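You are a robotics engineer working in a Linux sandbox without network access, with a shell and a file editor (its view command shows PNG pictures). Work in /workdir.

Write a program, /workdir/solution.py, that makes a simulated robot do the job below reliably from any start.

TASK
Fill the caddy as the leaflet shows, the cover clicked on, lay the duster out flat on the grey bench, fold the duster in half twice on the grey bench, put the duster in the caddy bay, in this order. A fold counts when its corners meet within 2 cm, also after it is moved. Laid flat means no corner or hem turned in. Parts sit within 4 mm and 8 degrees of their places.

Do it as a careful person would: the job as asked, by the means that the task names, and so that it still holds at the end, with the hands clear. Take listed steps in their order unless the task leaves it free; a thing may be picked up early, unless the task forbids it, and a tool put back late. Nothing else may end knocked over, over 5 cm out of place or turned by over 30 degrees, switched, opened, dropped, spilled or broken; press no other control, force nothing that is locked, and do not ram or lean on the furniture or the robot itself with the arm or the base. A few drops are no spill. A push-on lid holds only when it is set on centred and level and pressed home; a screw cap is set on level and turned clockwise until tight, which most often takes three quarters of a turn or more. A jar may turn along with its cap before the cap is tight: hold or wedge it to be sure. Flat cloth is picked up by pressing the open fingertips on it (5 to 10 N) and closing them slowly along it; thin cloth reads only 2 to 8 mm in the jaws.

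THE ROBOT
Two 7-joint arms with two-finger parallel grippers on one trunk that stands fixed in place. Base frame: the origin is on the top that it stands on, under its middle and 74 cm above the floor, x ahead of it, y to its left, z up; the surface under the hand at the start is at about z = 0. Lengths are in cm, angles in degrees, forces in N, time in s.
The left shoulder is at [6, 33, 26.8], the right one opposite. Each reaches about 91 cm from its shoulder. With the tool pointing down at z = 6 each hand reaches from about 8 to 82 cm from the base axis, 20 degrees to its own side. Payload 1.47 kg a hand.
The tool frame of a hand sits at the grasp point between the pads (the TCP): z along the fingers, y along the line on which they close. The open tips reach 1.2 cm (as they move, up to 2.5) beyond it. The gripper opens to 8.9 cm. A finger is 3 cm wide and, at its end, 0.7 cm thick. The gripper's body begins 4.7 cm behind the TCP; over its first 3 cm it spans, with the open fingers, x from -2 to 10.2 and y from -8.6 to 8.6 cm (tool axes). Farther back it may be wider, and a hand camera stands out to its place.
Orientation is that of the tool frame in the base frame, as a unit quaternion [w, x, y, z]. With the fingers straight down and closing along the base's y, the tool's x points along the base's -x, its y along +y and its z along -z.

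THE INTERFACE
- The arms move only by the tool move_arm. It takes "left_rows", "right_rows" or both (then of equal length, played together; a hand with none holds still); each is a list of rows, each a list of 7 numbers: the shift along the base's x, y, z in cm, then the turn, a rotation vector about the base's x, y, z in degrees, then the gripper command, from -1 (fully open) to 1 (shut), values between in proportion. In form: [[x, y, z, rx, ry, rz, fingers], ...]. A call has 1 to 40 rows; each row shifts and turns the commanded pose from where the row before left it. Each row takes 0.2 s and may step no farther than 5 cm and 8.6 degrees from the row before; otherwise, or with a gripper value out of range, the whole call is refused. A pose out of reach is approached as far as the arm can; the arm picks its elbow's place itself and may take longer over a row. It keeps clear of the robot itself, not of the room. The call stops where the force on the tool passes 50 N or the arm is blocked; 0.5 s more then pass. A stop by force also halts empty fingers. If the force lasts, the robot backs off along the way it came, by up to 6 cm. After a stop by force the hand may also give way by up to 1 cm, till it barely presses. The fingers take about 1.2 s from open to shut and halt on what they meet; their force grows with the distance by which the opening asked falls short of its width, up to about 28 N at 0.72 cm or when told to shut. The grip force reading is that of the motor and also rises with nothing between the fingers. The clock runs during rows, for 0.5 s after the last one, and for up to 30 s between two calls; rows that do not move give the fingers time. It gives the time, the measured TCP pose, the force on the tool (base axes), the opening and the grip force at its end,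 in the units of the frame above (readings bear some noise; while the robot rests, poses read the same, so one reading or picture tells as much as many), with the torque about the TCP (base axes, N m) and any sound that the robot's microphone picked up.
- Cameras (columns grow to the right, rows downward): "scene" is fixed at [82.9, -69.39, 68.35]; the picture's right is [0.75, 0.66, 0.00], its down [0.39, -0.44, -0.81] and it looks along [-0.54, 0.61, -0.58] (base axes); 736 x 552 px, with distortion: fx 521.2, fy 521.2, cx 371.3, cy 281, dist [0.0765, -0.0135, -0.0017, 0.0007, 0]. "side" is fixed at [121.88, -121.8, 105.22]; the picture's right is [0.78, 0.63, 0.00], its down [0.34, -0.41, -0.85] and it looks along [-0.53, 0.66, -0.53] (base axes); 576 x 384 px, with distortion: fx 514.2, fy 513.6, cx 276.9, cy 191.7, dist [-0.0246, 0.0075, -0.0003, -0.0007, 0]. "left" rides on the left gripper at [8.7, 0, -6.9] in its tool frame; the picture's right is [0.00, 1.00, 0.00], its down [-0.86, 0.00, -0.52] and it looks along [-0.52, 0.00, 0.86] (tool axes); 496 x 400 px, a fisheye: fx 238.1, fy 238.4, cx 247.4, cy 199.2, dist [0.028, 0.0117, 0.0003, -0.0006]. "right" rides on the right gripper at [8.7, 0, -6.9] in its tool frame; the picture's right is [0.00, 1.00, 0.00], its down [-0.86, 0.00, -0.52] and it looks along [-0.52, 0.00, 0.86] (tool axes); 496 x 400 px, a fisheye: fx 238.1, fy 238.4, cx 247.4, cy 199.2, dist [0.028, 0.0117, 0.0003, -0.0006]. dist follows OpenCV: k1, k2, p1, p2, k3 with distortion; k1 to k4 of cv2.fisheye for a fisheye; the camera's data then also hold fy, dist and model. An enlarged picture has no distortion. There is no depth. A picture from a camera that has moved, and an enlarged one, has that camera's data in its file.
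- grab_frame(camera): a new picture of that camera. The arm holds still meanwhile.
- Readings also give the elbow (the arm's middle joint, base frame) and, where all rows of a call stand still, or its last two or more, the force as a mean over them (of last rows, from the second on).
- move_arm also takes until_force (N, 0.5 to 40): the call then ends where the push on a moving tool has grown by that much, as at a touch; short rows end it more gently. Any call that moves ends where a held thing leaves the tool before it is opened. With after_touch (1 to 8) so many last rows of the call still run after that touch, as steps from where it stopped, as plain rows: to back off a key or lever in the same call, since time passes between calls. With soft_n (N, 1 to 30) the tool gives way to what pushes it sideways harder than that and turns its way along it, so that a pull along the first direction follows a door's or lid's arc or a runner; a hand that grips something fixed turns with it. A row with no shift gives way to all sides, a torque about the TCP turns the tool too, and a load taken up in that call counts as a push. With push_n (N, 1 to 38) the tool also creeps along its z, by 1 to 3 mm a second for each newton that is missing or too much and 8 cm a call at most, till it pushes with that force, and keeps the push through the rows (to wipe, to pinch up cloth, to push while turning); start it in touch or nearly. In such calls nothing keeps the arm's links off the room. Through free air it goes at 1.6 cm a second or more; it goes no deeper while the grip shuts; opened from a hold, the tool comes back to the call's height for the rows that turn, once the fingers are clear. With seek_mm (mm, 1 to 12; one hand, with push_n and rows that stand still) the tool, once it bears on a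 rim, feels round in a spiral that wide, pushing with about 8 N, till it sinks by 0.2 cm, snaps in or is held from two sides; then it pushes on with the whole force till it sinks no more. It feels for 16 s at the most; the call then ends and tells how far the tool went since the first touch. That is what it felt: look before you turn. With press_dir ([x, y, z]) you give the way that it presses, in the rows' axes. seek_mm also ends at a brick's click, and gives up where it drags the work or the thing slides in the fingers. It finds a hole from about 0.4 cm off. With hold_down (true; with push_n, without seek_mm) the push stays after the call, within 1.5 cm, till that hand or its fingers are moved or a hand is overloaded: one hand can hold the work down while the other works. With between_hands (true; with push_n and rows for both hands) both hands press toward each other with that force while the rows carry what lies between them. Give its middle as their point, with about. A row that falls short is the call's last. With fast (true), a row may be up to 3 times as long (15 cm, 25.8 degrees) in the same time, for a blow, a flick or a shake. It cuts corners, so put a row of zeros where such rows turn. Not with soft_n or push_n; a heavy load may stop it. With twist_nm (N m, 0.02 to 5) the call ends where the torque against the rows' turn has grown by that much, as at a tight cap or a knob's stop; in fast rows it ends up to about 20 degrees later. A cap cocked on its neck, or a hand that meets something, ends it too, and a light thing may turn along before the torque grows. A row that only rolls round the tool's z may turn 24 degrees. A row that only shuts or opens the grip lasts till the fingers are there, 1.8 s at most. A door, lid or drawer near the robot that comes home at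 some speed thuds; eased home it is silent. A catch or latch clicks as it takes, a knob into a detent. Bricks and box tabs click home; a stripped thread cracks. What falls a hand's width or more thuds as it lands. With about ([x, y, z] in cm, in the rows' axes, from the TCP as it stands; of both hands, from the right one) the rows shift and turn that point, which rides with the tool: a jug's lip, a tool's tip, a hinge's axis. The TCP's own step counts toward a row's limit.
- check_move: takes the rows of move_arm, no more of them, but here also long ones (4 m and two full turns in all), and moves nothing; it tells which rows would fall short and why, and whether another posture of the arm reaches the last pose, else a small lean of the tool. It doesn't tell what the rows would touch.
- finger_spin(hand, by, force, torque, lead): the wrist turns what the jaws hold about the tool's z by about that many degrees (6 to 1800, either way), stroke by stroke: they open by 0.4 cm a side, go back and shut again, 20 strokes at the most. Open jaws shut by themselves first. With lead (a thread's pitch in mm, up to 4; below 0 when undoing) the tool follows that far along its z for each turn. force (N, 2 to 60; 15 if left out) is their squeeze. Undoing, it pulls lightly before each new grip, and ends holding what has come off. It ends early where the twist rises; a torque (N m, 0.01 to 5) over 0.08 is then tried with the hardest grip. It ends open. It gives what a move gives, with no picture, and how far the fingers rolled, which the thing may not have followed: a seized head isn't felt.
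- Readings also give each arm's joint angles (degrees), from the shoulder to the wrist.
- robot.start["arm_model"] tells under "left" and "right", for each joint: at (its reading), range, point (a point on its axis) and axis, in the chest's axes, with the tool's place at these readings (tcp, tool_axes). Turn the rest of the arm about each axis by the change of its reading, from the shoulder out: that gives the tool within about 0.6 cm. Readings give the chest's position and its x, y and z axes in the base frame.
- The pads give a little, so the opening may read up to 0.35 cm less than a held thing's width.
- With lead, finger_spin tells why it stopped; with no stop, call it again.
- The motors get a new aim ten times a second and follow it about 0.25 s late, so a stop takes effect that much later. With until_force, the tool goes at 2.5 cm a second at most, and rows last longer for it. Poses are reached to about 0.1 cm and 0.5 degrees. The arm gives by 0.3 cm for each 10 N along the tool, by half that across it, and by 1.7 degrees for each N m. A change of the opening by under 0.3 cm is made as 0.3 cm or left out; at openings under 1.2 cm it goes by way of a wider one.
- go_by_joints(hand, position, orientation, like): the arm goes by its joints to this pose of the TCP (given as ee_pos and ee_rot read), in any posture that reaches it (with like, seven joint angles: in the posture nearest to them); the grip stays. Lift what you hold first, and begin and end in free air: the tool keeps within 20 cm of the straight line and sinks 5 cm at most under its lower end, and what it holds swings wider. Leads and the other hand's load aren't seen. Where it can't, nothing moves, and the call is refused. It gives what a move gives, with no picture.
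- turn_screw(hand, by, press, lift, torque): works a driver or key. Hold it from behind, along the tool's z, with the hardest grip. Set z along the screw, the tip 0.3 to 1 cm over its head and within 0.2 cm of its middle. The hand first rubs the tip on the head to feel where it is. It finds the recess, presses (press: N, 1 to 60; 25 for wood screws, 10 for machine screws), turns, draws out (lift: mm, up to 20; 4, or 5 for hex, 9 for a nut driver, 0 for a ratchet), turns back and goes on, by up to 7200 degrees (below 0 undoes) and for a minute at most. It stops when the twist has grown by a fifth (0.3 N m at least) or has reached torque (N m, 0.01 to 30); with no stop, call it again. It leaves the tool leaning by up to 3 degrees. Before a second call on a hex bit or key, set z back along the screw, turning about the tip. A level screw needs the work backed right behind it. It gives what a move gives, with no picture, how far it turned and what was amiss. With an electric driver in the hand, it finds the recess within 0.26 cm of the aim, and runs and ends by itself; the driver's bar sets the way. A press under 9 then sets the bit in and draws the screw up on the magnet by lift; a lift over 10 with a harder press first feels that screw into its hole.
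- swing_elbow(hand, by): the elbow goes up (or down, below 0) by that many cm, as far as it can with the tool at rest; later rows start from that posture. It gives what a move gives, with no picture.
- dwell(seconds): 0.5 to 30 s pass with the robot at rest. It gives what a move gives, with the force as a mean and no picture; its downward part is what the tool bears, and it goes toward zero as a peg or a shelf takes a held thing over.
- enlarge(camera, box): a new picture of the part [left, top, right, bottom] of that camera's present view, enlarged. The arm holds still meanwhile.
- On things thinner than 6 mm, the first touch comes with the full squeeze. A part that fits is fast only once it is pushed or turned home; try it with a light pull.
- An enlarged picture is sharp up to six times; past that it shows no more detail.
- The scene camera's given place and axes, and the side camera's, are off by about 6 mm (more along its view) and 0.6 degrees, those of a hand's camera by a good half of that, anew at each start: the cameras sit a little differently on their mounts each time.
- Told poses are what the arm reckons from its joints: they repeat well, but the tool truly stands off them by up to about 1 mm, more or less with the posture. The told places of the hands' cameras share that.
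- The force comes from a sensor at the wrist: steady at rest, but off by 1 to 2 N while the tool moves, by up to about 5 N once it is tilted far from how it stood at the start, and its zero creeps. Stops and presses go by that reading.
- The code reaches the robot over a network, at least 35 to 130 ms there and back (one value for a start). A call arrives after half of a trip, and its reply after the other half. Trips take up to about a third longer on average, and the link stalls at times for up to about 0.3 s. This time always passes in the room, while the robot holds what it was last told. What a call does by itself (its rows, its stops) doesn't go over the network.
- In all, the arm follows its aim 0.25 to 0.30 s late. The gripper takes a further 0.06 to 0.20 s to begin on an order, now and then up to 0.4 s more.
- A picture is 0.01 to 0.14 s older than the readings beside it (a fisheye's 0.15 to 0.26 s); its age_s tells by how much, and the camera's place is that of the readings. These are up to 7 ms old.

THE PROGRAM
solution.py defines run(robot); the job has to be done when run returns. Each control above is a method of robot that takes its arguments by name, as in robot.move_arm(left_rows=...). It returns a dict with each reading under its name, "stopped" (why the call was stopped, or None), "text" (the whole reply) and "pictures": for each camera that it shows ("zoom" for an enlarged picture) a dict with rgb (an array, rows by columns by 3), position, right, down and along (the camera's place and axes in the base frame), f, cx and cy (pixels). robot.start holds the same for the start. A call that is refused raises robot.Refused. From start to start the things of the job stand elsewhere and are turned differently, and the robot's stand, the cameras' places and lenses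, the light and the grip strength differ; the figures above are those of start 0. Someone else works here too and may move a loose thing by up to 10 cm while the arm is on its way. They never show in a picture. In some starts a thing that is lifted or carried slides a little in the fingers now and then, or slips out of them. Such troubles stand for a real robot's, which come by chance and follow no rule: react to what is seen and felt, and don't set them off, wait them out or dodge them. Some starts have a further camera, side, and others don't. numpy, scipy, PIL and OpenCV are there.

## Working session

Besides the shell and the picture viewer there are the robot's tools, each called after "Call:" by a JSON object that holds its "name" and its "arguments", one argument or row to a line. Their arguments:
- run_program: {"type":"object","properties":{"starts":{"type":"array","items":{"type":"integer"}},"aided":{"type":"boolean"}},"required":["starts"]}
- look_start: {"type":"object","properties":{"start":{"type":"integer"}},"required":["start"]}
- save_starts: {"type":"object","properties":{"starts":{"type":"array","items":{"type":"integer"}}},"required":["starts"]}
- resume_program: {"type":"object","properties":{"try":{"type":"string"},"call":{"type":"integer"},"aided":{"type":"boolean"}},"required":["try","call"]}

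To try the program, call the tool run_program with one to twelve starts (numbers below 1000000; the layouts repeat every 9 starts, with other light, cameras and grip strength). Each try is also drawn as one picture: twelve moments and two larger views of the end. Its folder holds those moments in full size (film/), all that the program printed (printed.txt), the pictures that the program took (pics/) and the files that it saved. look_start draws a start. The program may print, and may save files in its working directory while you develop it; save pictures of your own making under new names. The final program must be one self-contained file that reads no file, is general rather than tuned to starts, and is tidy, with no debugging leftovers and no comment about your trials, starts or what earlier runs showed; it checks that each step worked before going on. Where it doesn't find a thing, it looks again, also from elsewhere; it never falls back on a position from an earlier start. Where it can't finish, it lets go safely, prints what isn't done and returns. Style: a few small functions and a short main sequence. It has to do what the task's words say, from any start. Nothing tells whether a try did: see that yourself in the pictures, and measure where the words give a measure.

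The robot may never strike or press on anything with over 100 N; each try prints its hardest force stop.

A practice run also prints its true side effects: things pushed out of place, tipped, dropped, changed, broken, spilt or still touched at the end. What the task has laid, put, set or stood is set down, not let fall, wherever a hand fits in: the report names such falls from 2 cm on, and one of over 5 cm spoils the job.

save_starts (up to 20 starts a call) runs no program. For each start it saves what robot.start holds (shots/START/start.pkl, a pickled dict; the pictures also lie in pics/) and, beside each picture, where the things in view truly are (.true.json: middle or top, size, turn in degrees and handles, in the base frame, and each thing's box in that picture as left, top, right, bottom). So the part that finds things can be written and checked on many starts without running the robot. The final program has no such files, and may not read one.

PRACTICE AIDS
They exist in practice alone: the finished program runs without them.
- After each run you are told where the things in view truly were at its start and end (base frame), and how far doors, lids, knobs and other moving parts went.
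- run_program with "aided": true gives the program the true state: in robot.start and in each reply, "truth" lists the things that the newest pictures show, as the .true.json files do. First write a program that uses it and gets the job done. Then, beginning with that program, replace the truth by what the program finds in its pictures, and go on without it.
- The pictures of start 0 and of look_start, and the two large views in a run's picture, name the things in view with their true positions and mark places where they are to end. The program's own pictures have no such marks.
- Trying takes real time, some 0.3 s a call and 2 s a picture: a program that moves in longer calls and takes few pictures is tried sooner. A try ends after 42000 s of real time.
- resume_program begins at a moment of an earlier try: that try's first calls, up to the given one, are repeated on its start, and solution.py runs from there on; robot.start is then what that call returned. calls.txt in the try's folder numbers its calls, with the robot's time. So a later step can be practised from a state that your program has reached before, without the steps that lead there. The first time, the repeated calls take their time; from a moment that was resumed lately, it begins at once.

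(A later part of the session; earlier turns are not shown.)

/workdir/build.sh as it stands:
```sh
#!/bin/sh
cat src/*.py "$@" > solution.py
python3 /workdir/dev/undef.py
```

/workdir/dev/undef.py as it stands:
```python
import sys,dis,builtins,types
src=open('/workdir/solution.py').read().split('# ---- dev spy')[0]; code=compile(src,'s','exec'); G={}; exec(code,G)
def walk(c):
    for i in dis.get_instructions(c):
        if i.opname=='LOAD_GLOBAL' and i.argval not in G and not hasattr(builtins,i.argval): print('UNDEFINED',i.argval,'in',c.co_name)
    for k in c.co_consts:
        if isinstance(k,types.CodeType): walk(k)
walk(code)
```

```bash
cd /workdir && for s in 2 6; do echo "== $s"; sed -n '/DROPPED/,$p' runs/118_start$s/log.txt | grep -v "find \(black\|orange\|eraser\)" | cut -c1-230; done
```

```text
== 2
[177 #82] DROPPED cover 0.8 [41.39 15.45 18.21]
[177 #82] PRINT Setback (cover): practice drop
[188 #87] fit 2 ['caddy'] [-0.   -0.01 -0.  ] 0.63
[188 #87] fit 2 ['cover'] [-0.49 -0.26 -0.08] 0.35
[196 #91] find cover [40.03 14.24  1.89] yaw -25 up -0.25 0.74
[196 #91] chose 6.56 ['right'] room [3.77]
[196 #91] chose 7.15 ['right'] room [3.77]
[211 #97] fit 1 [] [ 0.39 -0.12  0.  ] 0.61
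[213 #99] fit 1 [] [-0.04 -0.1   0.  ] 0.70
[213 #100]   move_arm {'until_force': 5} r [36.87 13.74  3.37] F[-0.2  0.1 -0.2] w4.59 
[226 #106]   move_arm {'until_force': 4} r [47.07 22.37 14.95] F[ 0.  -0.6  0.9] w2.89 stopped in row 12 (right hand): the force on the tool change
[229 #107]   move_arm {'until_force': 6} r [47.05 22.39 14.96] F[ 0.3 -0.4  0.6] w2.89 stopped in row 3 (right hand): the force on the tool changed
[230 #108]   move_arm {'push_n': 10, 'seek_mm': 5, 'press_dir': [0, 0, -1]} r [46.93 22.41 13.64] F[ 0.1 -0.8  1.2] w2.89 stopped in row 3 (right hand): it sank and bears again, or i the right tool went since the first touch: [-0.
[238 #111]   move_arm {'until_force': 4} r [47.05 22.86 14.94] F[-0.3  0.1  0.5] w2.89 stopped in row 3 (right hand): the force on the tool changed
[239 #112]   move_arm {'until_force': 6} r [47.08 22.86 14.94] F[-0.2  0.2  0.9] w2.89 stopped in row 3 (right hand): the force on the tool changed
[241 #113]   move_arm {'push_n': 10, 'seek_mm': 5, 'press_dir': [0, 0, -1]} r [46.67 22.67 14.96] F[2.3 0.3 7.4] w2.89  the right tool went since the first touch: [-0.47, -0.27, 0.03]
[260 #116]   move_arm {'until_force': 4} r [47.22 21.9  13.35] F[-0.2 -0.1  0.3] w2.89 stopped in row 9 (right hand): the force on the tool changed
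[262 #117]   move_arm {'until_force': 6} r [47.2  21.98 13.38] F[ 0.2 -0.4  0.6] w2.89 stopped in row 3 (right hand): the force on the tool changed
[263 #118]   move_arm {'push_n': 10, 'seek_mm': 5, 'press_dir': [0, 0, -1]} r [47.19 21.86 12.53] F[-0.1 -0.2  1.2] w2.89 stopped in row 3 (right hand): it sank and bears again, or i the right tool went since the first touch: [-0.
[282 #127] fit 2 ['caddy'] [-0.06  0.04 -0.  ] 0.71
[282 #127] fit 2 ['cover'] [ 0.17 -0.69  0.61] 0.87
[282 #127] PRINT Setback (cover): the cover is not in its seat
[289 #131] fit 2 ['caddy'] [ 0.04  0.08 -0.  ] 0.65
[289 #131] fit 2 ['cover'] [ 0.06 -0.8   0.44] 0.75
[298 #135] find cover [62.22 14.01  1.26] yaw -60 up -0.00 0.41
[314 #143] find cover [57.1  41.69  1.23] yaw 136 up 0.00 0.44
[343 #154] find cover [ 11.15 -32.57   1.78] yaw 49 up -0.00 0.45
[358 #160] find cover [75.8  27.51  1.72] yaw -47 up -0.00 0.37
[374 #166] find cover [44.45 21.59  4.23] yaw -85 up 1.00 0.57
[393 #174] find cover [57.11 42.04  1.35] yaw 135 up 0.00 0.42
[402 #178] find cover [  9.24 -36.51   1.2 ] yaw 64 up 0.20 0.47
[414 #182] find cover [39.56 20.53  1.29] yaw 142 up -0.00 0.46
[423 #186] find cover [24.94 17.72  4.08] yaw 28 up 1.00 0.32
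[433 #190] find cover [43.61 26.61  5.1 ] yaw 68 up -0.00 0.58
[448 #197] find cover [53.37  8.58  1.44] yaw 177 up 1.00 0.41
[464 #203] find cover [64.55 14.66  1.06] yaw 82 up 0.00 0.30
[472 #207] find cover [45.92 24.83  1.15] yaw -79 up 1.00 0.74
[472 #207] chose 7.58 ['left'] room [0.33]
[472 #207] chose 6.03 ['left'] room [4.96]
[472 #207] chose 7.36 ['left'] room [0.33]
[481 #210] fit 1 [] [-0.08 -0.51  0.  ] 0.64
[483 #212] fit 1 [] [0.23 0.26 0.  ] 0.51
[483 #213]   move_arm {'until_force': 5} l [45.49 27.03  5.26] F[-0.2  0.   0.1] w4.62 stopped in row 16 (left hand): the force on the tool changed
[496 #218]   move_arm {'until_force': 4} l [62.92 33.28  6.33] F[-0.4  0.   0.2] w3.29 stopped in row 34 (left hand): the force on the tool changed
[504 #219]   move_arm {'until_force': 6} l [62.94 33.27  6.33] F[-0.3 -0.2  0.2] w3.29 stopped in row 3 (left hand): the force on the tool changed 
[508 #221] PRINT Setback (cover): the cover needs another grip
[521 #227] fit 2 ['caddy'] [-0.37 -0.54 -0.  ] 0.76
[521 #227] fit 2 ['cover'] [-0.21 -0.28 -0.46] 0.29
[531 #231] find cover [63.03 37.24  3.26] yaw 102 up 0.26 0.96
[531 #231] chose 5.49 ['left'] room [3.14]
[531 #231] chose 5.59 ['left'] room [3.82]
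[537 #234] fit 1 [] [-0.1 -0.1  0. ] 1.00
[538 #236] fit 1 [] [-0.07 -0.25  0.  ] 1.00
[538 #237]   move_arm {'until_force': 5} l [62.96 39.58  5.78] F[-0.4  0.4 -0.2] w4.62 
[550 #243]   move_arm {'until_force': 4} l [44.83 22.53 10.59] F[ 0.   0.2 -0.4] w2.85 
[565 #251] fit 2 ['caddy'] [-0.01  0.05 -0.  ] 0.67
[565 #251] fit 2 ['cover'] [-0.37  0.37 -0.13] 0.15
[565 #251] PRINT Setback (cover): the cover is not in its seat
[574 #255] fit 2 ['caddy'] [-0.   -0.03 -0.  ] 0.75
[574 #255] fit 2 ['cover'] [0.38 0.52 0.56] 0.23
[580 #259] find cover [46.15 23.91  0.31] yaw 171 up 1.00 1.00
[580 #259] PRINT Setback (cover): no safe way to take the cover
[599 #265] fit 2 ['caddy'] [0.13 0.07 0.  ] 0.73
[599 #265] fit 2 ['cover'] [ 0.24  0.01 -1.01] 0.39
[610 #271] find cover [46.2  23.84  0.5 ] yaw 117 up 1.00 1.00
[610 #271] PRINT Setback (cover): no safe way to take the cover
[620 #275] fit 2 ['caddy'] [-0.17 -0.13 -0.  ] 0.80
[620 #275] fit 2 ['cover'] [ 0.26  0.12 -0.  ] 0.25
[632 #279] find cover [46.07 23.82  0.33] yaw 90 up 1.00 1.00
[632 #279] chose 8.37 ['left'] room [0.1]
[632 #279] chose 6.64 ['left'] room [2.73]
[632 #279] chose 8.42 ['left'] room [0.1]
[641 #282] fit 1 [] [0.13 0.07 0.  ] 1.00
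[643 #284] fit 1 [] [0.06 0.04 0.  ] 1.00
[643 #285]   move_arm {'until_force': 5} l [46.09 22.15  3.57] F[0.3 0.1 0.2] w4.62 
[649 #286] PRINT Setback (cover): the cover is not in the fingers
[649 #287]   move_arm {'until_force': 4} l [46.08 22.15  3.57] F[-0.6  0.4  0.7] w4.62 stopped in row 2 (left hand): the force on the tool changed 
[662 #294] fit 2 ['caddy'] [ 0.5   0.07 -0.  ] 0.75
[662 #294] fit 2 ['cover'] [0.24 0.67 0.5 ] 0.23
[680 #304] find cover [46.77 23.56  0.6 ] yaw 84 up 1.00 1.00
[680 #304] PRINT Setback (cover): no safe way to take the cover
[680 #304] PRINT FAILED cover
[680 #304] END real 666
== 6
[228 #110] DROPPED cover 0.3 [ 34.04 -17.49  18.13]
[228 #110] PRINT Setback (cover): practice drop
[246 #117] fit 2 ['caddy'] [-0.1   0.04 -0.  ] 0.73
[246 #117] fit 2 ['cover'] [-0.65 -0.37 -0.29] 0.29
[257 #123] find cover [21.42 -5.82 -0.44] yaw 141 up 1.00 0.40
[266 #127] find cover [ 43.09 -15.42   1.32] yaw -5 up -0.00 0.38
[274 #131] find cover [ 29.4  -11.08  -0.26] yaw -175 up 0.96 0.76
[274 #131] chose 4.11 ['right'] room [1.94]
[274 #131] chose 4.89 ['right'] room [2.76]
[283 #134] fit 1 [] [-0.18 -0.13  0.  ] 0.49
[284 #136] fit 1 [] [-0.   -0.12  0.  ] 0.41
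[284 #137]   move_arm {'until_force': 5} r [ 30.11 -11.66   2.74] F[0.1 0.2 0.4] w4.59 
[294 #142] fit 1 ['caddy'] [0.16 0.29 0.  ] 0.73
[295 #144]   move_arm {'until_force': 4} r [31.21 25.22 14.93] F[-0.4  0.1 -0.6] w2.81 stopped in row 12 (right hand): the force on the tool change
[298 #145]   move_arm {'until_force': 6} r [31.18 25.21 14.92] F[-0.2  0.3 -0.3] w2.81 stopped in row 3 (right hand): the force on the tool changed
[299 #146]   move_arm {'push_n': 10, 'seek_mm': 5, 'press_dir': [0, 0, -1]} r [31.76 25.27 14.9 ] F[-3.6  1.4  8. ] w2.81  the right tool went since the first touch: [0.55, 0.05, -0.03]
[318 #149]   move_arm {'until_force': 4} r [31.57 24.99 14.96] F[-0.6  0.  -0.4] w2.81 stopped in row 4 (right hand): the force on the tool changed
[320 #150]   move_arm {'until_force': 6} r [31.58 25.01 14.95] F[-0.5  0.1 -0.5] w2.81 stopped in row 3 (right hand): the force on the tool changed
[321 #151]   move_arm {'push_n': 10, 'seek_mm': 5, 'press_dir': [0, 0, -1]} r [32.02 25.35 14.86] F[-3.9  0.4  7.9] w2.81  the right tool went since the first touch: [0.45, 0.32, -0.09]
[340 #154]   move_arm {'until_force': 4} r [30.81 25.43 14.58] F[-0.6  0.1 -0.8] w2.81 stopped in row 5 (right hand): the force on the tool changed
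[342 #155]   move_arm {'until_force': 6} r [30.82 25.42 14.58] F[-0.5  0.8 -0.6] w2.81 stopped in row 3 (right hand): the force on the tool changed
[343 #156]   move_arm {'push_n': 10, 'seek_mm': 5, 'press_dir': [0, 0, -1]} r [31.28 25.28 14.54] F[-2.9  2.6  6.7] w2.77  the right tool went since the first touch: [0.5, -0.21, -0.04]
[366 #161]   move_arm {'until_force': 4} r [ 30.   -11.74   2.71] F[0.  0.  0.8] w2.77 stopped in row 12 (right hand): the force on the tool change
[369 #161] PRINT Setback (cover): the cover does not go in
[369 #162]   move_arm {'until_force': 4} r [ 30.   -11.7    2.93] F[0.  0.2 0. ] w2.77 
[388 #172] fit 2 ['caddy'] [ 0.89 -0.18 -0.  ] 0.62
[388 #172] fit 2 ['cover'] [-0.12  0.61  0.32] 0.50
[401 #180] find cover [ 28.95 -10.2    1.76] yaw 130 up -0.19 0.00
[414 #187] find cover [ 29.   -10.39   1.53] yaw 120 up -0.00 0.00
[431 #194] find cover [ 29.8  -11.32  -0.24] yaw 177 up 0.97 0.77
[431 #194] chose 4.90 ['right'] room [3.25]
[431 #194] chose 4.81 ['right'] room [3.7]
[439 #197] fit 1 [] [-0.13  0.    0.  ] 0.49
[441 #199] fit 1 [] [ 0.08 -0.03  0.  ] 0.36
[441 #200]   move_arm {'until_force': 5} r [ 30.25 -11.8    2.77] F[ 0.1  0.5 -0.3] w4.59 
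[451 #205] fit 1 ['caddy'] [-0.07 -0.03  0.  ] 0.56
[452 #207]   move_arm {'until_force': 4} r [32.51 24.69 14.97] F[-0.8 -0.4  0.2] w2.81 stopped in row 11 (right hand): the force on the tool change
[455 #208]   move_arm {'until_force': 6} r [32.49 24.7  14.97] F[-0.6 -0.3 -0.4] w2.81 stopped in row 3 (right hand): the force on the tool changed
[456 #209]   move_arm {'push_n': 10, 'seek_mm': 5, 'press_dir': [0, 0, -1]} r [32.59 25.29 15.02] F[-4.  -1.9  7.2] w2.81  the right tool went since the first touch: [0.12, 0.51, 0.03]
[475 #212]   move_arm {'until_force': 4} r [32.79 24.99 15.04] F[-0.9 -0.1  0.1] w2.81 stopped in row 4 (right hand): the force on the tool changed
[477 #213]   move_arm {'until_force': 6} r [32.81 24.99 15.04] F[-1.1 -0.2 -0.3] w2.81 stopped in row 3 (right hand): the force on the tool changed
[478 #214]   move_arm {'push_n': 10, 'seek_mm': 5, 'press_dir': [0, 0, -1]} r [32.87 25.62 15.07] F[-3.2 -2.4  7.7] w2.81  the right tool went since the first touch: [0.09, 0.54, 0.04]
[497 #217]   move_arm {'until_force': 4} r [32.07 24.58 14.84] F[-1.  -0.3  0. ] w2.81 stopped in row 5 (right hand): the force on the tool changed
[498 #218]   move_arm {'until_force': 6} r [32.05 24.5  14.8 ] F[-0.7  0.  -0.5] w2.81 stopped in row 3 (right hand): the force on the tool changed
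[500 #219]   move_arm {'push_n': 10, 'seek_mm': 5, 'press_dir': [0, 0, -1]} r [32.19 25.09 14.85] F[-3.6 -2.3  8.2] w2.81  the right tool went since the first touch: [0.11, 0.52, 0.02]
[523 #224]   move_arm {'until_force': 4} r [ 30.3  -11.84   2.78] F[0.1 0.3 0.5] w2.81 stopped in row 12 (right hand): the force on the tool change
[526 #224] PRINT Setback (cover): the cover does not go in
[526 #225]   move_arm {'until_force': 4} r [ 30.26 -11.88   2.99] F[ 0.2  0.2 -0.1] w2.81 
[539 #232] fit 2 ['caddy'] [0.22 0.31 0.  ] 0.80
[539 #232] fit 2 ['cover'] [ 0.02  0.15 -1.91] 0.78
[558 #239] find cover [ 31.15 -13.46   1.88] yaw -70 up -0.21 0.00
[581 #249] find cover [ 31.07 -13.19   1.43] yaw -153 up -0.00 0.84
[581 #249] chose 6.03 ['right'] room [2.21]
[581 #249] chose 5.96 ['right'] room [3.83]
[596 #255] fit 1 [] [-0.12 -0.06 -0.  ] 0.81
[598 #257] fit 1 [] [-0.09  0.    0.  ] 0.86
[598 #258]   move_arm {'until_force': 5} r [ 29.83 -10.71   3.6 ] F[-0.1  0.2 -0.9] w4.59 
[610 #264]   move_arm {'until_force': 4} r [33.93 23.11 11.97] F[-2.2 -2.   2.7] w2.87 stopped in row 19 (right hand): the force on the tool change
[634 #274] fit 2 ['caddy'] [-0.05  0.03 -0.  ] 0.67
[634 #274] fit 2 ['cover'] [ 0.07 -0.11  0.03] 0.91
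[634 #274] chose 0.57 ['right'] room [3.93]
[648 #280] fit 1 ['caddy'] [ 0.03  0.06 -0.  ] 0.74
[650 #283]   move_arm {'push_n': 10, 'press_dir': [0, 0, -1]} r [32.73 25.15 15.03] F[-0.6 -1.   9.8] w0.0 
[653 #284]   move_arm {'push_n': 18, 'press_dir': [0, 0, -1]} r [32.81 25.31 14.94] F[-1.1 -2.  18.5] w0.0  heard: snap
[670 #293] fit 2 ['caddy'] [-0.   -0.01 -0.  ] 0.65
[670 #293] fit 2 ['cover'] [ 0.07 -0.06 -0.14] 0.95
[670 #293] PRINT OK
[670 #293] END real 621
```

```bash
cd /workdir && ./build.sh && cp -r src dev/src_119 && cp solution.py dev/solution_119.py && python3 -c "import solution" && wc -l solution.py
```

```text
1504 solution.py
```

Call:
{"name": "run_program", "arguments": {
  "starts": [292,293,294,295,296,297,298,299,300,301,302,303]
}}

```text
start 292: the program ran to its end; ended at 964 s after 443 calls; force stops 0; side effects: none; picture: runs/119_start292/film.png
truly, at the start (base frame, cm): pump bottle middle [30.5, -35.4, 6.6], turned 86.0 degrees; slim black marker middle [31.3, -23.4, 6.9], turned 86.0 degrees; slim orange marker middle [30.9, -28.9, 6.9], turned 86.0 degrees; red eraser middle [41.1, -27.1, 2.5], turned 86.0 degrees; pump cover middle [40.4, -37.1, 2.6], turned 86.0 degrees; duster middle [27.4, 2.8, 2.0], its own corners [[36.1, 7.5, 0.3], [35.7, -2.5, 0.4], [17.6, -3.1, 0.3], [26.1, 14.9, 0.6]], 29% lying open; grey bench top [12.6, -2.0, 0.0], turned -90.0 degrees; caddy bay top [37.6, 39.0, 0.6], turned 90.0 degrees; small parts board middle [35.8, -30.8, 1.9], turned 86.0 degrees; cleaning caddy middle [37.6, 35.0, 2.0], turned 90.0 degrees
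truly, at the end (base frame, cm): pump bottle middle [30.7, 25.5, 6.3], turned 95.0 degrees; slim black marker middle [36.3, 23.2, 6.2], turned 79.0 degrees; slim orange marker middle [36.4, 27.5, 6.2], turned 87.0 degrees; red eraser middle [43.2, 25.4, 2.2], turned 0.0 degrees; pump cover middle [30.7, 25.5, 10.8], turned 107.0 degrees; duster middle [40.0, 38.6, 1.9], its own corners [[46.0, 31.7, 3.2], [46.4, 32.7, 0.9], [46.9, 32.0, 1.3], [46.9, 32.4, 1.9]], 25% lying open; grey bench top [12.6, -2.0, 0.0], turned -90.0 degrees; caddy bay top [37.6, 39.5, 0.6], turned 90.0 degrees; cleaning caddy middle [37.6, 35.5, 2.0], turned 90.0 degrees; board eraser middle [68.0, 64.6, 25.9], turned 0.0 degrees
Setback (placing the eraser): the eraser is not in the fingers

start 293: the program ran to its end; ended at 496 s after 206 calls; force stops 0; side effects: none; picture: runs/119_start293/film.png
truly, at the start (base frame, cm): pump bottle middle [32.1, -33.4, 6.6], turned 84.0 degrees; slim black marker middle [33.4, -21.5, 6.9], turned 84.0 degrees; slim orange marker middle [32.8, -26.9, 6.9], turned 84.0 degrees; red eraser middle [43.0, -25.5, 2.5], turned 84.0 degrees; pump cover middle [41.9, -35.4, 2.6], turned 84.0 degrees; duster middle [27.4, 2.8, 2.0], its own corners [[36.1, 7.5, 0.3], [35.7, -2.5, 0.4], [17.6, -3.1, 0.3], [26.1, 14.9, 0.6]], 29% lying open; grey bench top [12.6, -2.0, 0.0], turned -90.0 degrees; caddy bay top [37.6, 39.0, 0.6], turned 90.0 degrees; small parts board middle [37.6, -29.0, 1.9], turned 84.0 degrees; cleaning caddy middle [37.6, 35.0, 2.0], turned 90.0 degrees
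truly, at the end (base frame, cm): pump bottle middle [41.4, -31.0, 2.8], turned 87.0 degrees; slim black marker middle [33.4, -21.5, 6.9], turned 84.0 degrees; slim orange marker middle [32.8, -26.9, 6.9], turned 84.0 degrees; red eraser middle [43.0, -25.2, 2.5], turned 84.0 degrees; pump cover middle [49.3, -43.2, 1.5], turned 39.0 degrees; duster middle [27.4, 2.8, 2.0], its own corners [[36.1, 7.5, 0.3], [35.7, -2.5, 0.4], [17.6, -3.1, 0.3], [26.1, 14.9, 0.6]], 29% lying open; grey bench top [12.6, -2.0, 0.0], turned -90.0 degrees; caddy bay top [37.6, 39.0, 0.6], turned 90.0 degrees; small parts board middle [37.6, -29.0, 1.9], turned 84.0 degrees
Setback (placing the bottle): it slipped out of the fingers
Setback (placing the bottle): no safe way to take the bottle
Setback (placing the bottle): no safe way to take the bottle
Setback (placing the bottle): no safe way to take the bottle
Setback (placing the bottle): no safe way to take the bottle
Setback (placing the bottle): no safe way to take the bottle
Setback (placing the bottle): no safe way to take the bottle
Setback (placing the bottle): no safe way to take the bottle
Setback (placing the bottle): no safe way to take the bottle
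Setback (placing the bottle): no safe way to take the bottle
Setback (placing the bottle): no safe way to take the bottle
Setback (placing the bottle): no safe way to take the bottle
Not done: placing the bottle; placing the cover; placing the black marker; placing the orange marker; placing the eraser; making room; folding and stowing the duster

start 294: the program ran to its end; ended at 985 s after 448 calls; force stops 0; side effects: none; picture: runs/119_start294/film.png
truly, at the start (base frame, cm): pump bottle middle [31.4, -32.9, 6.6], turned 83.0 degrees; slim black marker middle [32.9, -21.0, 6.9], turned 83.0 degrees; slim orange marker middle [32.2, -26.5, 6.9], turned 83.0 degrees; red eraser middle [42.5, -25.3, 2.5], turned 83.0 degrees; pump cover middle [41.2, -35.2, 2.6], turned 83.0 degrees; duster middle [27.4, 2.8, 2.0], its own corners [[36.1, 7.5, 0.3], [35.7, -2.5, 0.4], [17.6, -3.1, 0.3], [26.1, 14.9, 0.6]], 29% lying open; grey bench top [12.6, -2.0, 0.0], turned -90.0 degrees; caddy bay top [37.6, 39.0, 0.6], turned 90.0 degrees; small parts board middle [37.0, -28.6, 1.9], turned 83.0 degrees; cleaning caddy middle [37.6, 35.0, 2.0], turned 90.0 degrees
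truly, at the end (base frame, cm): pump bottle middle [30.7, 25.1, 6.3], turned 111.0 degrees; slim black marker middle [36.3, 22.8, 6.2], turned 90.0 degrees; slim orange marker middle [36.4, 27.2, 6.2], turned 69.0 degrees; red eraser middle [43.1, 25.2, 2.2], turned 0.0 degrees; pump cover middle [30.7, 25.1, 10.8], turned 77.0 degrees; duster middle [36.8, 41.6, 1.9], its own corners [[29.9, 48.5, 1.3], [30.4, 48.4, 0.9], [30.7, 47.6, 3.4], [30.3, 48.5, 1.9]], 25% lying open; grey bench top [12.6, -2.0, 0.0], turned -90.0 degrees; caddy bay top [37.6, 39.1, 0.6], turned 90.0 degrees; cleaning caddy middle [37.6, 35.1, 2.0], turned 90.0 degrees; board eraser middle [68.0, 64.6, 25.9], turned 0.0 degrees
Setback (placing the cover): the cover has moved

start 295: the program ran to its end; ended at 1057 s after 494 calls; force stops 0; side effects: none; picture: runs/119_start295/film.png
truly, at the start (base frame, cm): pump bottle middle [32.2, -34.4, 6.6], turned 109.0 degrees; slim black marker middle [28.4, -23.0, 6.9], turned 109.0 degrees; slim orange marker middle [30.2, -28.2, 6.9], turned 109.0 degrees; red eraser middle [38.8, -22.7, 2.5], turned 109.0 degrees; pump cover middle [42.0, -32.2, 2.6], turned 109.0 degrees; duster middle [27.4, 2.8, 2.0], its own corners [[36.1, 7.5, 0.3], [35.7, -2.5, 0.4], [17.6, -3.1, 0.3], [26.1, 14.9, 0.6]], 29% lying open; grey bench top [12.6, -2.0, 0.0], turned -90.0 degrees; caddy bay top [37.6, 39.0, 0.6], turned 90.0 degrees; small parts board middle [35.4, -28.1, 1.9], turned 109.0 degrees; cleaning caddy middle [37.6, 35.0, 2.0], turned 90.0 degrees
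truly, at the end (base frame, cm): pump bottle middle [30.6, 25.5, 6.3], turned 96.0 degrees; slim black marker middle [36.2, 23.2, 6.2], turned 109.0 degrees; slim orange marker middle [36.2, 27.5, 6.2], turned 134.0 degrees; red eraser middle [43.1, 25.5, 2.2], turned 0.0 degrees; pump cover middle [30.6, 25.5, 10.8], turned 98.0 degrees; duster middle [36.9, 41.9, 1.8], its own corners [[29.6, 48.5, 1.5], [29.7, 48.5, 0.9], [30.3, 47.9, 3.3], [30.5, 48.9, 1.1]], 26% lying open; grey bench top [12.6, -2.0, 0.0], turned -90.0 degrees; caddy bay top [37.5, 39.5, 0.6], turned 90.0 degrees; board eraser middle [68.0, 64.6, 25.9], turned 0.0 degrees; cleaning caddy middle [37.5, 35.5, 2.0], turned 90.0 degrees
Setback (placing the eraser): the eraser has moved

start 296: the program ran to its end; ended at 1063 s after 482 calls; force stops 0; side effects: none; picture: runs/119_start296/film.png
truly, at the start (base frame, cm): pump bottle middle [30.0, -21.3, 6.6], turned 84.0 degrees; slim black marker middle [31.3, -9.4, 6.9], turned 84.0 degrees; slim orange marker middle [30.7, -14.8, 6.9], turned 84.0 degrees; red eraser middle [40.9, -13.5, 2.5], turned 84.0 degrees; pump cover middle [39.8, -23.4, 2.6], turned 84.0 degrees; duster middle [27.4, 12.8, 2.0], its own corners [[36.1, 17.5, 0.3], [35.7, 7.5, 0.4], [17.7, 6.9, 0.3], [26.1, 24.9, 0.6]], 29% lying open; grey bench top [12.6, 8.0, 0.0], turned -90.0 degrees; caddy bay top [37.6, 49.0, 0.6], turned 90.0 degrees; small parts board middle [35.5, -16.9, 1.9], turned 84.0 degrees; cleaning caddy middle [37.6, 45.0, 2.0], turned 90.0 degrees
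truly, at the end (base frame, cm): pump bottle middle [30.8, 35.4, 6.3], turned 31.0 degrees; slim black marker middle [36.4, 33.1, 6.2], turned 77.0 degrees; slim orange marker middle [36.4, 37.4, 6.2], turned 81.0 degrees; red eraser middle [43.2, 35.5, 2.2], turned 0.0 degrees; pump cover middle [30.8, 35.4, 10.8], turned 108.0 degrees; duster middle [39.9, 49.1, 1.8], its own corners [[45.4, 42.0, 2.6], [46.5, 42.8, 0.9], [46.9, 42.0, 1.4], [47.0, 42.9, 2.3]], 25% lying open; grey bench top [12.6, 8.0, 0.0], turned -90.0 degrees; caddy bay top [37.7, 49.4, 0.6], turned 90.0 degrees; cleaning caddy middle [37.6, 45.4, 2.0], turned 90.0 degrees; board eraser middle [68.0, 74.6, 25.9], turned 0.0 degrees

start 297: the program ran to its end; ended at 1125 s after 546 calls; force stops 0; side effects: none; picture: runs/119_start297/film.png
truly, at the start (base frame, cm): pump bottle middle [33.5, -36.5, 6.6], turned 111.0 degrees; slim black marker middle [29.2, -25.3, 6.9], turned 111.0 degrees; slim orange marker middle [31.2, -30.4, 6.9], turned 111.0 degrees; red eraser middle [39.7, -24.6, 2.5], turned 111.0 degrees; pump cover middle [43.2, -33.9, 2.6], turned 111.0 degrees; duster middle [27.4, 2.8, 2.0], its own corners [[36.1, 7.5, 0.3], [35.7, -2.5, 0.4], [17.6, -3.1, 0.3], [26.1, 14.9, 0.6]], 29% lying open; grey bench top [12.6, -2.0, 0.0], turned -90.0 degrees; caddy bay top [37.6, 39.0, 0.6], turned 90.0 degrees; small parts board middle [36.4, -30.1, 1.9], turned 111.0 degrees; cleaning caddy middle [37.6, 35.0, 2.0], turned 90.0 degrees
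truly, at the end (base frame, cm): pump bottle middle [30.7, 25.4, 6.3], turned 118.0 degrees; slim black marker middle [36.3, 23.2, 6.2], turned 112.0 degrees; slim orange marker middle [36.4, 27.4, 6.2], turned 117.0 degrees; red eraser middle [43.1, 25.5, 2.2], turned 180.0 degrees; pump cover middle [30.7, 25.4, 10.8], turned 166.0 degrees; duster middle [39.8, 39.1, 1.8], its own corners [[45.2, 32.1, 3.0], [46.8, 32.8, 0.9], [46.8, 32.2, 1.4], [46.8, 32.3, 2.0]], 25% lying open; grey bench top [12.6, -2.0, 0.0], turned -90.0 degrees; caddy bay top [37.5, 39.4, 0.6], turned 90.0 degrees; board eraser middle [68.0, 64.6, 25.9], turned 0.0 degrees; cleaning caddy middle [37.5, 35.4, 2.0], turned 90.0 degrees
Setback (placing the cover): the cover is not in the fingers
Setback (placing the cover): the cover has moved
Setback (placing the cover): the cover has moved

start 298: the program ran to its end; ended at 1188 s after 559 calls; force stops 0; side effects: none; picture: runs/119_start298/film.png
truly, at the start (base frame, cm): pump bottle middle [30.6, -30.1, 6.6], turned 98.0 degrees; slim black marker middle [28.9, -18.2, 6.9], turned 98.0 degrees; slim orange marker middle [29.7, -23.7, 6.9], turned 98.0 degrees; red eraser middle [39.3, -19.8, 2.5], turned 98.0 degrees; pump cover middle [40.6, -29.8, 2.6], turned 98.0 degrees; duster middle [27.4, 2.8, 2.0], its own corners [[36.1, 7.5, 0.3], [35.7, -2.5, 0.4], [17.6, -3.1, 0.3], [26.1, 14.9, 0.6]], 29% lying open; grey bench top [12.6, -2.0, 0.0], turned -90.0 degrees; caddy bay top [37.6, 39.0, 0.6], turned 90.0 degrees; small parts board middle [34.8, -24.5, 1.9], turned 98.0 degrees; cleaning caddy middle [37.6, 35.0, 2.0], turned 90.0 degrees
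truly, at the end (base frame, cm): pump bottle middle [30.5, 27.4, 6.3], turned 101.0 degrees; slim black marker middle [36.1, 25.1, 6.2], turned 105.0 degrees; slim orange marker middle [36.1, 29.4, 6.2], turned 77.0 degrees; red eraser middle [43.0, 27.4, 2.2], turned -1.0 degrees; pump cover middle [30.5, 27.4, 10.8], turned 91.0 degrees; duster middle [36.8, 43.7, 1.8], its own corners [[30.2, 50.6, 1.5], [29.5, 49.5, 0.9], [30.1, 49.3, 2.7], [30.9, 50.9, 2.6]], 25% lying open; grey bench top [12.6, -2.0, 0.0], turned -90.0 degrees; caddy bay top [37.4, 41.4, 0.6], turned 90.0 degrees; cleaning caddy middle [37.4, 37.4, 2.0], turned 90.0 degrees; board eraser middle [68.0, 64.6, 25.9], turned 0.0 degrees
Setback (placing the orange marker): no safe way to take the orange marker
Setback (placing the orange marker): the orange marker has moved
Setback (placing the orange marker): no safe way to take the orange marker

start 299: the program ran to its end; ended at 1477 s after 658 calls; force stops 0; side effects: none; picture: runs/119_start299/film.png
truly, at the start (base frame, cm): pump bottle middle [6.8, -17.0, 6.6], turned 52.0 degrees; slim black marker middle [14.2, -7.5, 6.9], turned 52.0 degrees; slim orange marker middle [10.8, -11.9, 6.9], turned 52.0 degrees; red eraser middle [20.2, -16.1, 2.5], turned 52.0 degrees; pump cover middle [14.0, -23.9, 2.6], turned 52.0 degrees; duster middle [28.5, 10.9, 2.0], its own corners [[37.9, 8.1, 0.3], [30.5, 1.3, 0.4], [17.4, 13.6, 0.3], [36.1, 20.4, 0.6]], 29% lying open; grey bench top [14.6, 18.0, 0.0], turned -135.0 degrees; caddy bay top [61.2, 29.3, 0.6], turned 45.0 degrees; cleaning caddy middle [58.4, 26.4, 2.0], turned 45.0 degrees; small parts board middle [13.8, -16.1, 1.9], turned 52.0 degrees
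truly, at the end (base frame, cm): pump bottle middle [48.1, 26.0, 6.3], turned 67.0 degrees; slim black marker middle [50.5, 20.4, 6.2], turned 63.0 degrees; slim orange marker middle [53.5, 23.5, 6.2], turned 54.0 degrees; red eraser middle [56.9, 17.3, 2.2], turned -45.0 degrees; pump cover middle [48.1, 26.0, 10.8], turned 42.0 degrees; duster middle [64.8, 32.4, 1.8], its own corners [[73.5, 31.6, 2.8], [74.4, 33.3, 3.0], [74.7, 32.4, 1.3], [74.2, 32.0, 0.9]], 25% lying open; grey bench top [14.6, 18.0, 0.0], turned -135.0 degrees; caddy bay top [62.9, 31.1, 0.6], turned 45.0 degrees; cleaning caddy middle [60.1, 28.2, 2.0], turned 45.0 degrees; board eraser middle [100.8, 25.9, 25.9], turned -45.0 degrees
Setback (folding and stowing the duster): a hem was turned back

start 300: the program ran to its end; ended at 1244 s after 553 calls; force stops 0; side effects: none; picture: runs/119_start300/film.png
truly, at the start (base frame, cm): pump bottle middle [8.9, -11.6, 6.6], turned 19.0 degrees; slim black marker middle [20.2, -7.6, 6.9], turned 19.0 degrees; slim orange marker middle [15.0, -9.4, 6.9], turned 19.0 degrees; red eraser middle [20.7, -18.1, 2.5], turned 19.0 degrees; pump cover middle [11.2, -21.4, 2.6], turned 19.0 degrees; duster middle [28.4, 10.9, 2.0], its own corners [[37.9, 8.1, 0.3], [30.5, 1.3, 0.4], [17.4, 13.6, 0.3], [36.1, 20.4, 0.6]], 29% lying open; grey bench top [14.6, 18.0, 0.0], turned -135.0 degrees; caddy bay top [61.2, 29.3, 0.6], turned 45.0 degrees; cleaning caddy middle [58.4, 26.5, 2.0], turned 45.0 degrees; small parts board middle [15.2, -14.7, 1.9], turned 19.0 degrees
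truly, at the end (base frame, cm): pump bottle middle [48.4, 25.9, 6.3], turned 28.0 degrees; slim black marker middle [50.6, 20.4, 6.2], turned -44.0 degrees; slim orange marker middle [53.7, 23.4, 6.2], turned 5.0 degrees; red eraser middle [57.0, 17.1, 2.2], turned -46.0 degrees; pump cover middle [48.4, 25.9, 10.8], turned 23.0 degrees; duster middle [65.6, 31.5, 1.9], its own corners [[74.5, 31.3, 2.6], [74.2, 31.6, 0.9], [74.8, 32.2, 1.0], [74.8, 32.4, 1.6]], 25% lying open; grey bench top [14.6, 18.0, 0.0], turned -135.0 degrees; caddy bay top [63.1, 30.9, 0.6], turned 44.0 degrees; cleaning caddy middle [60.3, 28.1, 2.0], turned 44.0 degrees
Setback (placing the cover): the cover is not in the fingers
Setback (placing the cover): no safe way to take the cover
Setback (placing the eraser): it slipped out of the fingers
Setback (placing the eraser): the eraser has moved
Setback (placing the eraser): the eraser needs another grip
Setback (folding and stowing the duster): the pinch missed the cloth
Setback (folding and stowing the duster): the pinch missed the cloth

start 301: the program ran to its end; ended at 1018 s after 462 calls; force stops 0; side effects: none; picture: runs/119_start301/film.png
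truly, at the start (base frame, cm): pump bottle middle [30.5, -35.4, 6.6], turned 86.0 degrees; slim black marker middle [31.3, -23.5, 6.9], turned 86.0 degrees; slim orange marker middle [30.9, -28.9, 6.9], turned 86.0 degrees; red eraser middle [41.1, -27.1, 2.5], turned 86.0 degrees; pump cover middle [40.4, -37.1, 2.6], turned 86.0 degrees; duster middle [27.4, 2.8, 2.0], its own corners [[36.1, 7.5, 0.3], [35.7, -2.5, 0.4], [17.6, -3.1, 0.3], [26.1, 14.9, 0.6]], 29% lying open; grey bench top [12.6, -2.0, 0.0], turned -90.0 degrees; caddy bay top [37.6, 39.0, 0.6], turned 90.0 degrees; small parts board middle [35.8, -30.8, 1.9], turned 86.0 degrees; cleaning caddy middle [37.6, 35.0, 2.0], turned 90.0 degrees
truly, at the end (base frame, cm): pump bottle middle [30.8, 25.0, 6.3], turned 95.0 degrees; slim black marker middle [36.4, 22.7, 6.2], turned 99.0 degrees; slim orange marker middle [36.4, 27.1, 6.2], turned 93.0 degrees; red eraser middle [43.2, 25.1, 2.2], turned 0.0 degrees; pump cover middle [30.8, 25.0, 10.8], turned 100.0 degrees; duster middle [37.2, 41.5, 1.8], its own corners [[30.7, 47.3, 3.6], [30.3, 48.4, 1.9], [30.0, 48.4, 1.3], [30.8, 48.2, 0.9]], 26% lying open; grey bench top [12.6, -2.0, 0.0], turned -90.0 degrees; caddy bay top [37.6, 39.1, 0.6], turned 90.0 degrees; cleaning caddy middle [37.6, 35.1, 2.0], turned 90.0 degrees; board eraser middle [68.0, 64.6, 25.9], turned 0.0 degrees

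start 302: the program ran to its end; ended at 916 s after 433 calls; force stops 0; side effects: none; picture: runs/119_start302/film.png
truly, at the start (base frame, cm): pump bottle middle [32.1, -33.4, 6.6], turned 84.0 degrees; slim black marker middle [33.4, -21.5, 6.9], turned 84.0 degrees; slim orange marker middle [32.8, -26.9, 6.9], turned 84.0 degrees; red eraser middle [43.0, -25.5, 2.5], turned 84.0 degrees; pump cover middle [41.9, -35.4, 2.6], turned 84.0 degrees; duster middle [27.4, 2.8, 2.0], its own corners [[36.1, 7.5, 0.3], [35.7, -2.5, 0.4], [17.6, -3.1, 0.3], [26.1, 14.9, 0.6]], 29% lying open; grey bench top [12.6, -2.0, 0.0], turned -90.0 degrees; caddy bay top [37.6, 39.0, 0.6], turned 90.0 degrees; small parts board middle [37.6, -29.0, 1.9], turned 84.0 degrees; cleaning caddy middle [37.6, 35.0, 2.0], turned 90.0 degrees
truly, at the end (base frame, cm): pump bottle middle [30.6, 25.2, 6.3], turned 74.0 degrees; slim black marker middle [36.1, 22.9, 6.2], turned 77.0 degrees; slim orange marker middle [36.2, 27.2, 6.2], turned 79.0 degrees; red eraser middle [42.9, 25.2, 2.2], turned 0.0 degrees; pump cover middle [30.6, 25.2, 10.8], turned 79.0 degrees; duster middle [37.0, 41.7, 1.8], its own corners [[30.0, 48.6, 1.4], [30.1, 48.5, 0.9], [30.3, 47.5, 3.9], [30.1, 48.5, 2.0]], 25% lying open; grey bench top [12.6, -2.0, 0.0], turned -90.0 degrees; caddy bay top [37.4, 39.2, 0.6], turned 90.0 degrees; cleaning caddy middle [37.4, 35.2, 2.0], turned 90.0 degrees; board eraser middle [68.0, 64.6, 25.9], turned 0.0 degrees

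start 303: the program ran to its end; ended at 1601 s after 746 calls; force stops 0; side effects: none; picture: runs/119_start303/film.png
truly, at the start (base frame, cm): pump bottle middle [31.4, -32.9, 6.6], turned 83.0 degrees; slim black marker middle [32.9, -21.0, 6.9], turned 83.0 degrees; slim orange marker middle [32.2, -26.5, 6.9], turned 83.0 degrees; red eraser middle [42.5, -25.3, 2.5], turned 83.0 degrees; pump cover middle [41.2, -35.2, 2.6], turned 83.0 degrees; duster middle [27.4, 2.8, 2.0], its own corners [[36.1, 7.5, 0.3], [35.7, -2.5, 0.4], [17.6, -3.1, 0.3], [26.1, 14.9, 0.6]], 29% lying open; grey bench top [12.6, -2.0, 0.0], turned -90.0 degrees; caddy bay top [37.6, 39.0, 0.6], turned 90.0 degrees; small parts board middle [37.0, -28.6, 1.9], turned 83.0 degrees; cleaning caddy middle [37.6, 35.0, 2.0], turned 90.0 degrees
truly, at the end (base frame, cm): pump bottle middle [31.3, 25.2, 6.3], turned 81.0 degrees; slim black marker middle [36.9, 22.9, 6.2], turned 66.0 degrees; slim orange marker middle [36.9, 27.2, 6.2], turned 89.0 degrees; red eraser middle [43.7, 25.1, 2.2], turned 0.0 degrees; pump cover middle [31.3, 25.2, 10.8], turned 81.0 degrees; duster middle [40.6, 38.6, 1.8], its own corners [[46.5, 31.9, 3.0], [46.9, 31.8, 1.0], [47.4, 32.7, 2.1], [48.2, 31.7, 3.1]], 26% lying open; grey bench top [12.6, -2.0, 0.0], turned -90.0 degrees; caddy bay top [38.1, 39.2, 0.6], turned 90.0 degrees; board eraser middle [68.0, 64.6, 25.9], turned 0.0 degrees; cleaning caddy middle [38.1, 35.2, 2.0], turned 90.0 degrees
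Setback (placing the orange marker): no safe way to take the orange marker
Setback (placing the orange marker): no safe way to take the orange marker
Setback (placing the eraser): it slipped out of the fingers
Setback (placing the eraser): the eraser is not in its seat
Setback (placing the eraser): the eraser needs another grip
```

```bash
cd /workdir; cat dev/ev4.py; python3 dev/ev4.py '119_*'; ls runs/119_start302
```

```text
# layer offsets (u: from spine 1, v: from spine 2) relative to the bottom corner, after fold 1, fold 2 and the carry
import sys,glob,pickle,numpy as np
for d in sorted(sum((glob.glob('runs/'+g) for g in sys.argv[1:]),[])):
    try: E=pickle.load(open(d+'/events.pkl','rb'))
    except Exception: continue
    order=None
    for i,e in enumerate(E):
        if e['kind']!='lay': continue
        p=[x for x in E[:i] if x['kind']=='pinch'][-1]; see=next((x for x in E[i:] if x['kind']=='see'),None)
        if not see or not see['truth']: continue
        T=see['truth']; c=np.array(T['own_corners']); mx=np.linalg.norm(c[:,None,:2]-c[:,:2],axis=2).max()
        show=lambda:' '.join('%4.1f,%4.1f|'%((c[k]-c[order[0]])@u,(c[k]-c[order[0]])@v) for k in order[1:])+' MAX %.1f 3D %.1f z%s w%.1f'%(mx,np.linalg.norm(c-np.roll(c,1,0),axis=1).max(),','.join('%.1f'%z for z in c[order,2]),*p['w'].values())
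        if len(e['stroke'])==2:
            u=e['r']; v=np.cross(u,[0,0,1.]); o=np.argsort(-c@v); c0=np.array(p['truth']['own_corners']); on=np.cross(p['pose']['left'][0]-p['pose']['right'][0],[0,0,1.]); on*=np.sign(np.cross(e['stroke']['left'][-1][0]-e['stroke']['right'][-1][0],[0,0,1.])@-u); R,L=(x[np.argsort(-c0[x]@on)] for x in (o[:2],o[2:])); order=[*R,*L[::-1]]
            print('\n'+d[14:],*e['par'].values(),'AB'[R[1]%2],'%.1f,%.1f'%tuple(p['w'].values()),'F1 %4.1f,%4.1f %4.1f,%4.1f'%tuple((c[k[1]]-c[k[0]])@w for k in (R,L) for w in (u,v)),end='')
        elif order and p['layers']==2:
            if e.get('order',[0])[0]: order=order[::-1]; v=-v
            print('  F2'+'nm'[e.get('order',[0])[0]],*e['par'].values(),show(),end='')
        elif order and p['layers']==4:
            a0=np.cross(next(iter(p['stroke'].values()))[0][1][:,1],[0,0,1.]); a1=e['r']@a0; an=np.arctan2(a1[1],a1[0])-np.arctan2(a0[1],a0[0])
            Rz=np.array([[np.cos(an),-np.sin(an),0],[np.sin(an),np.cos(an),0],[0,0,1]]); u,v=Rz@u,Rz@v
            print('  CA',*e['par'].values(),show(),'o%.2f'%T['lies_open'],end='')
print()

calls.txt
film
film.png
pics
printed.txt
solution.py
```

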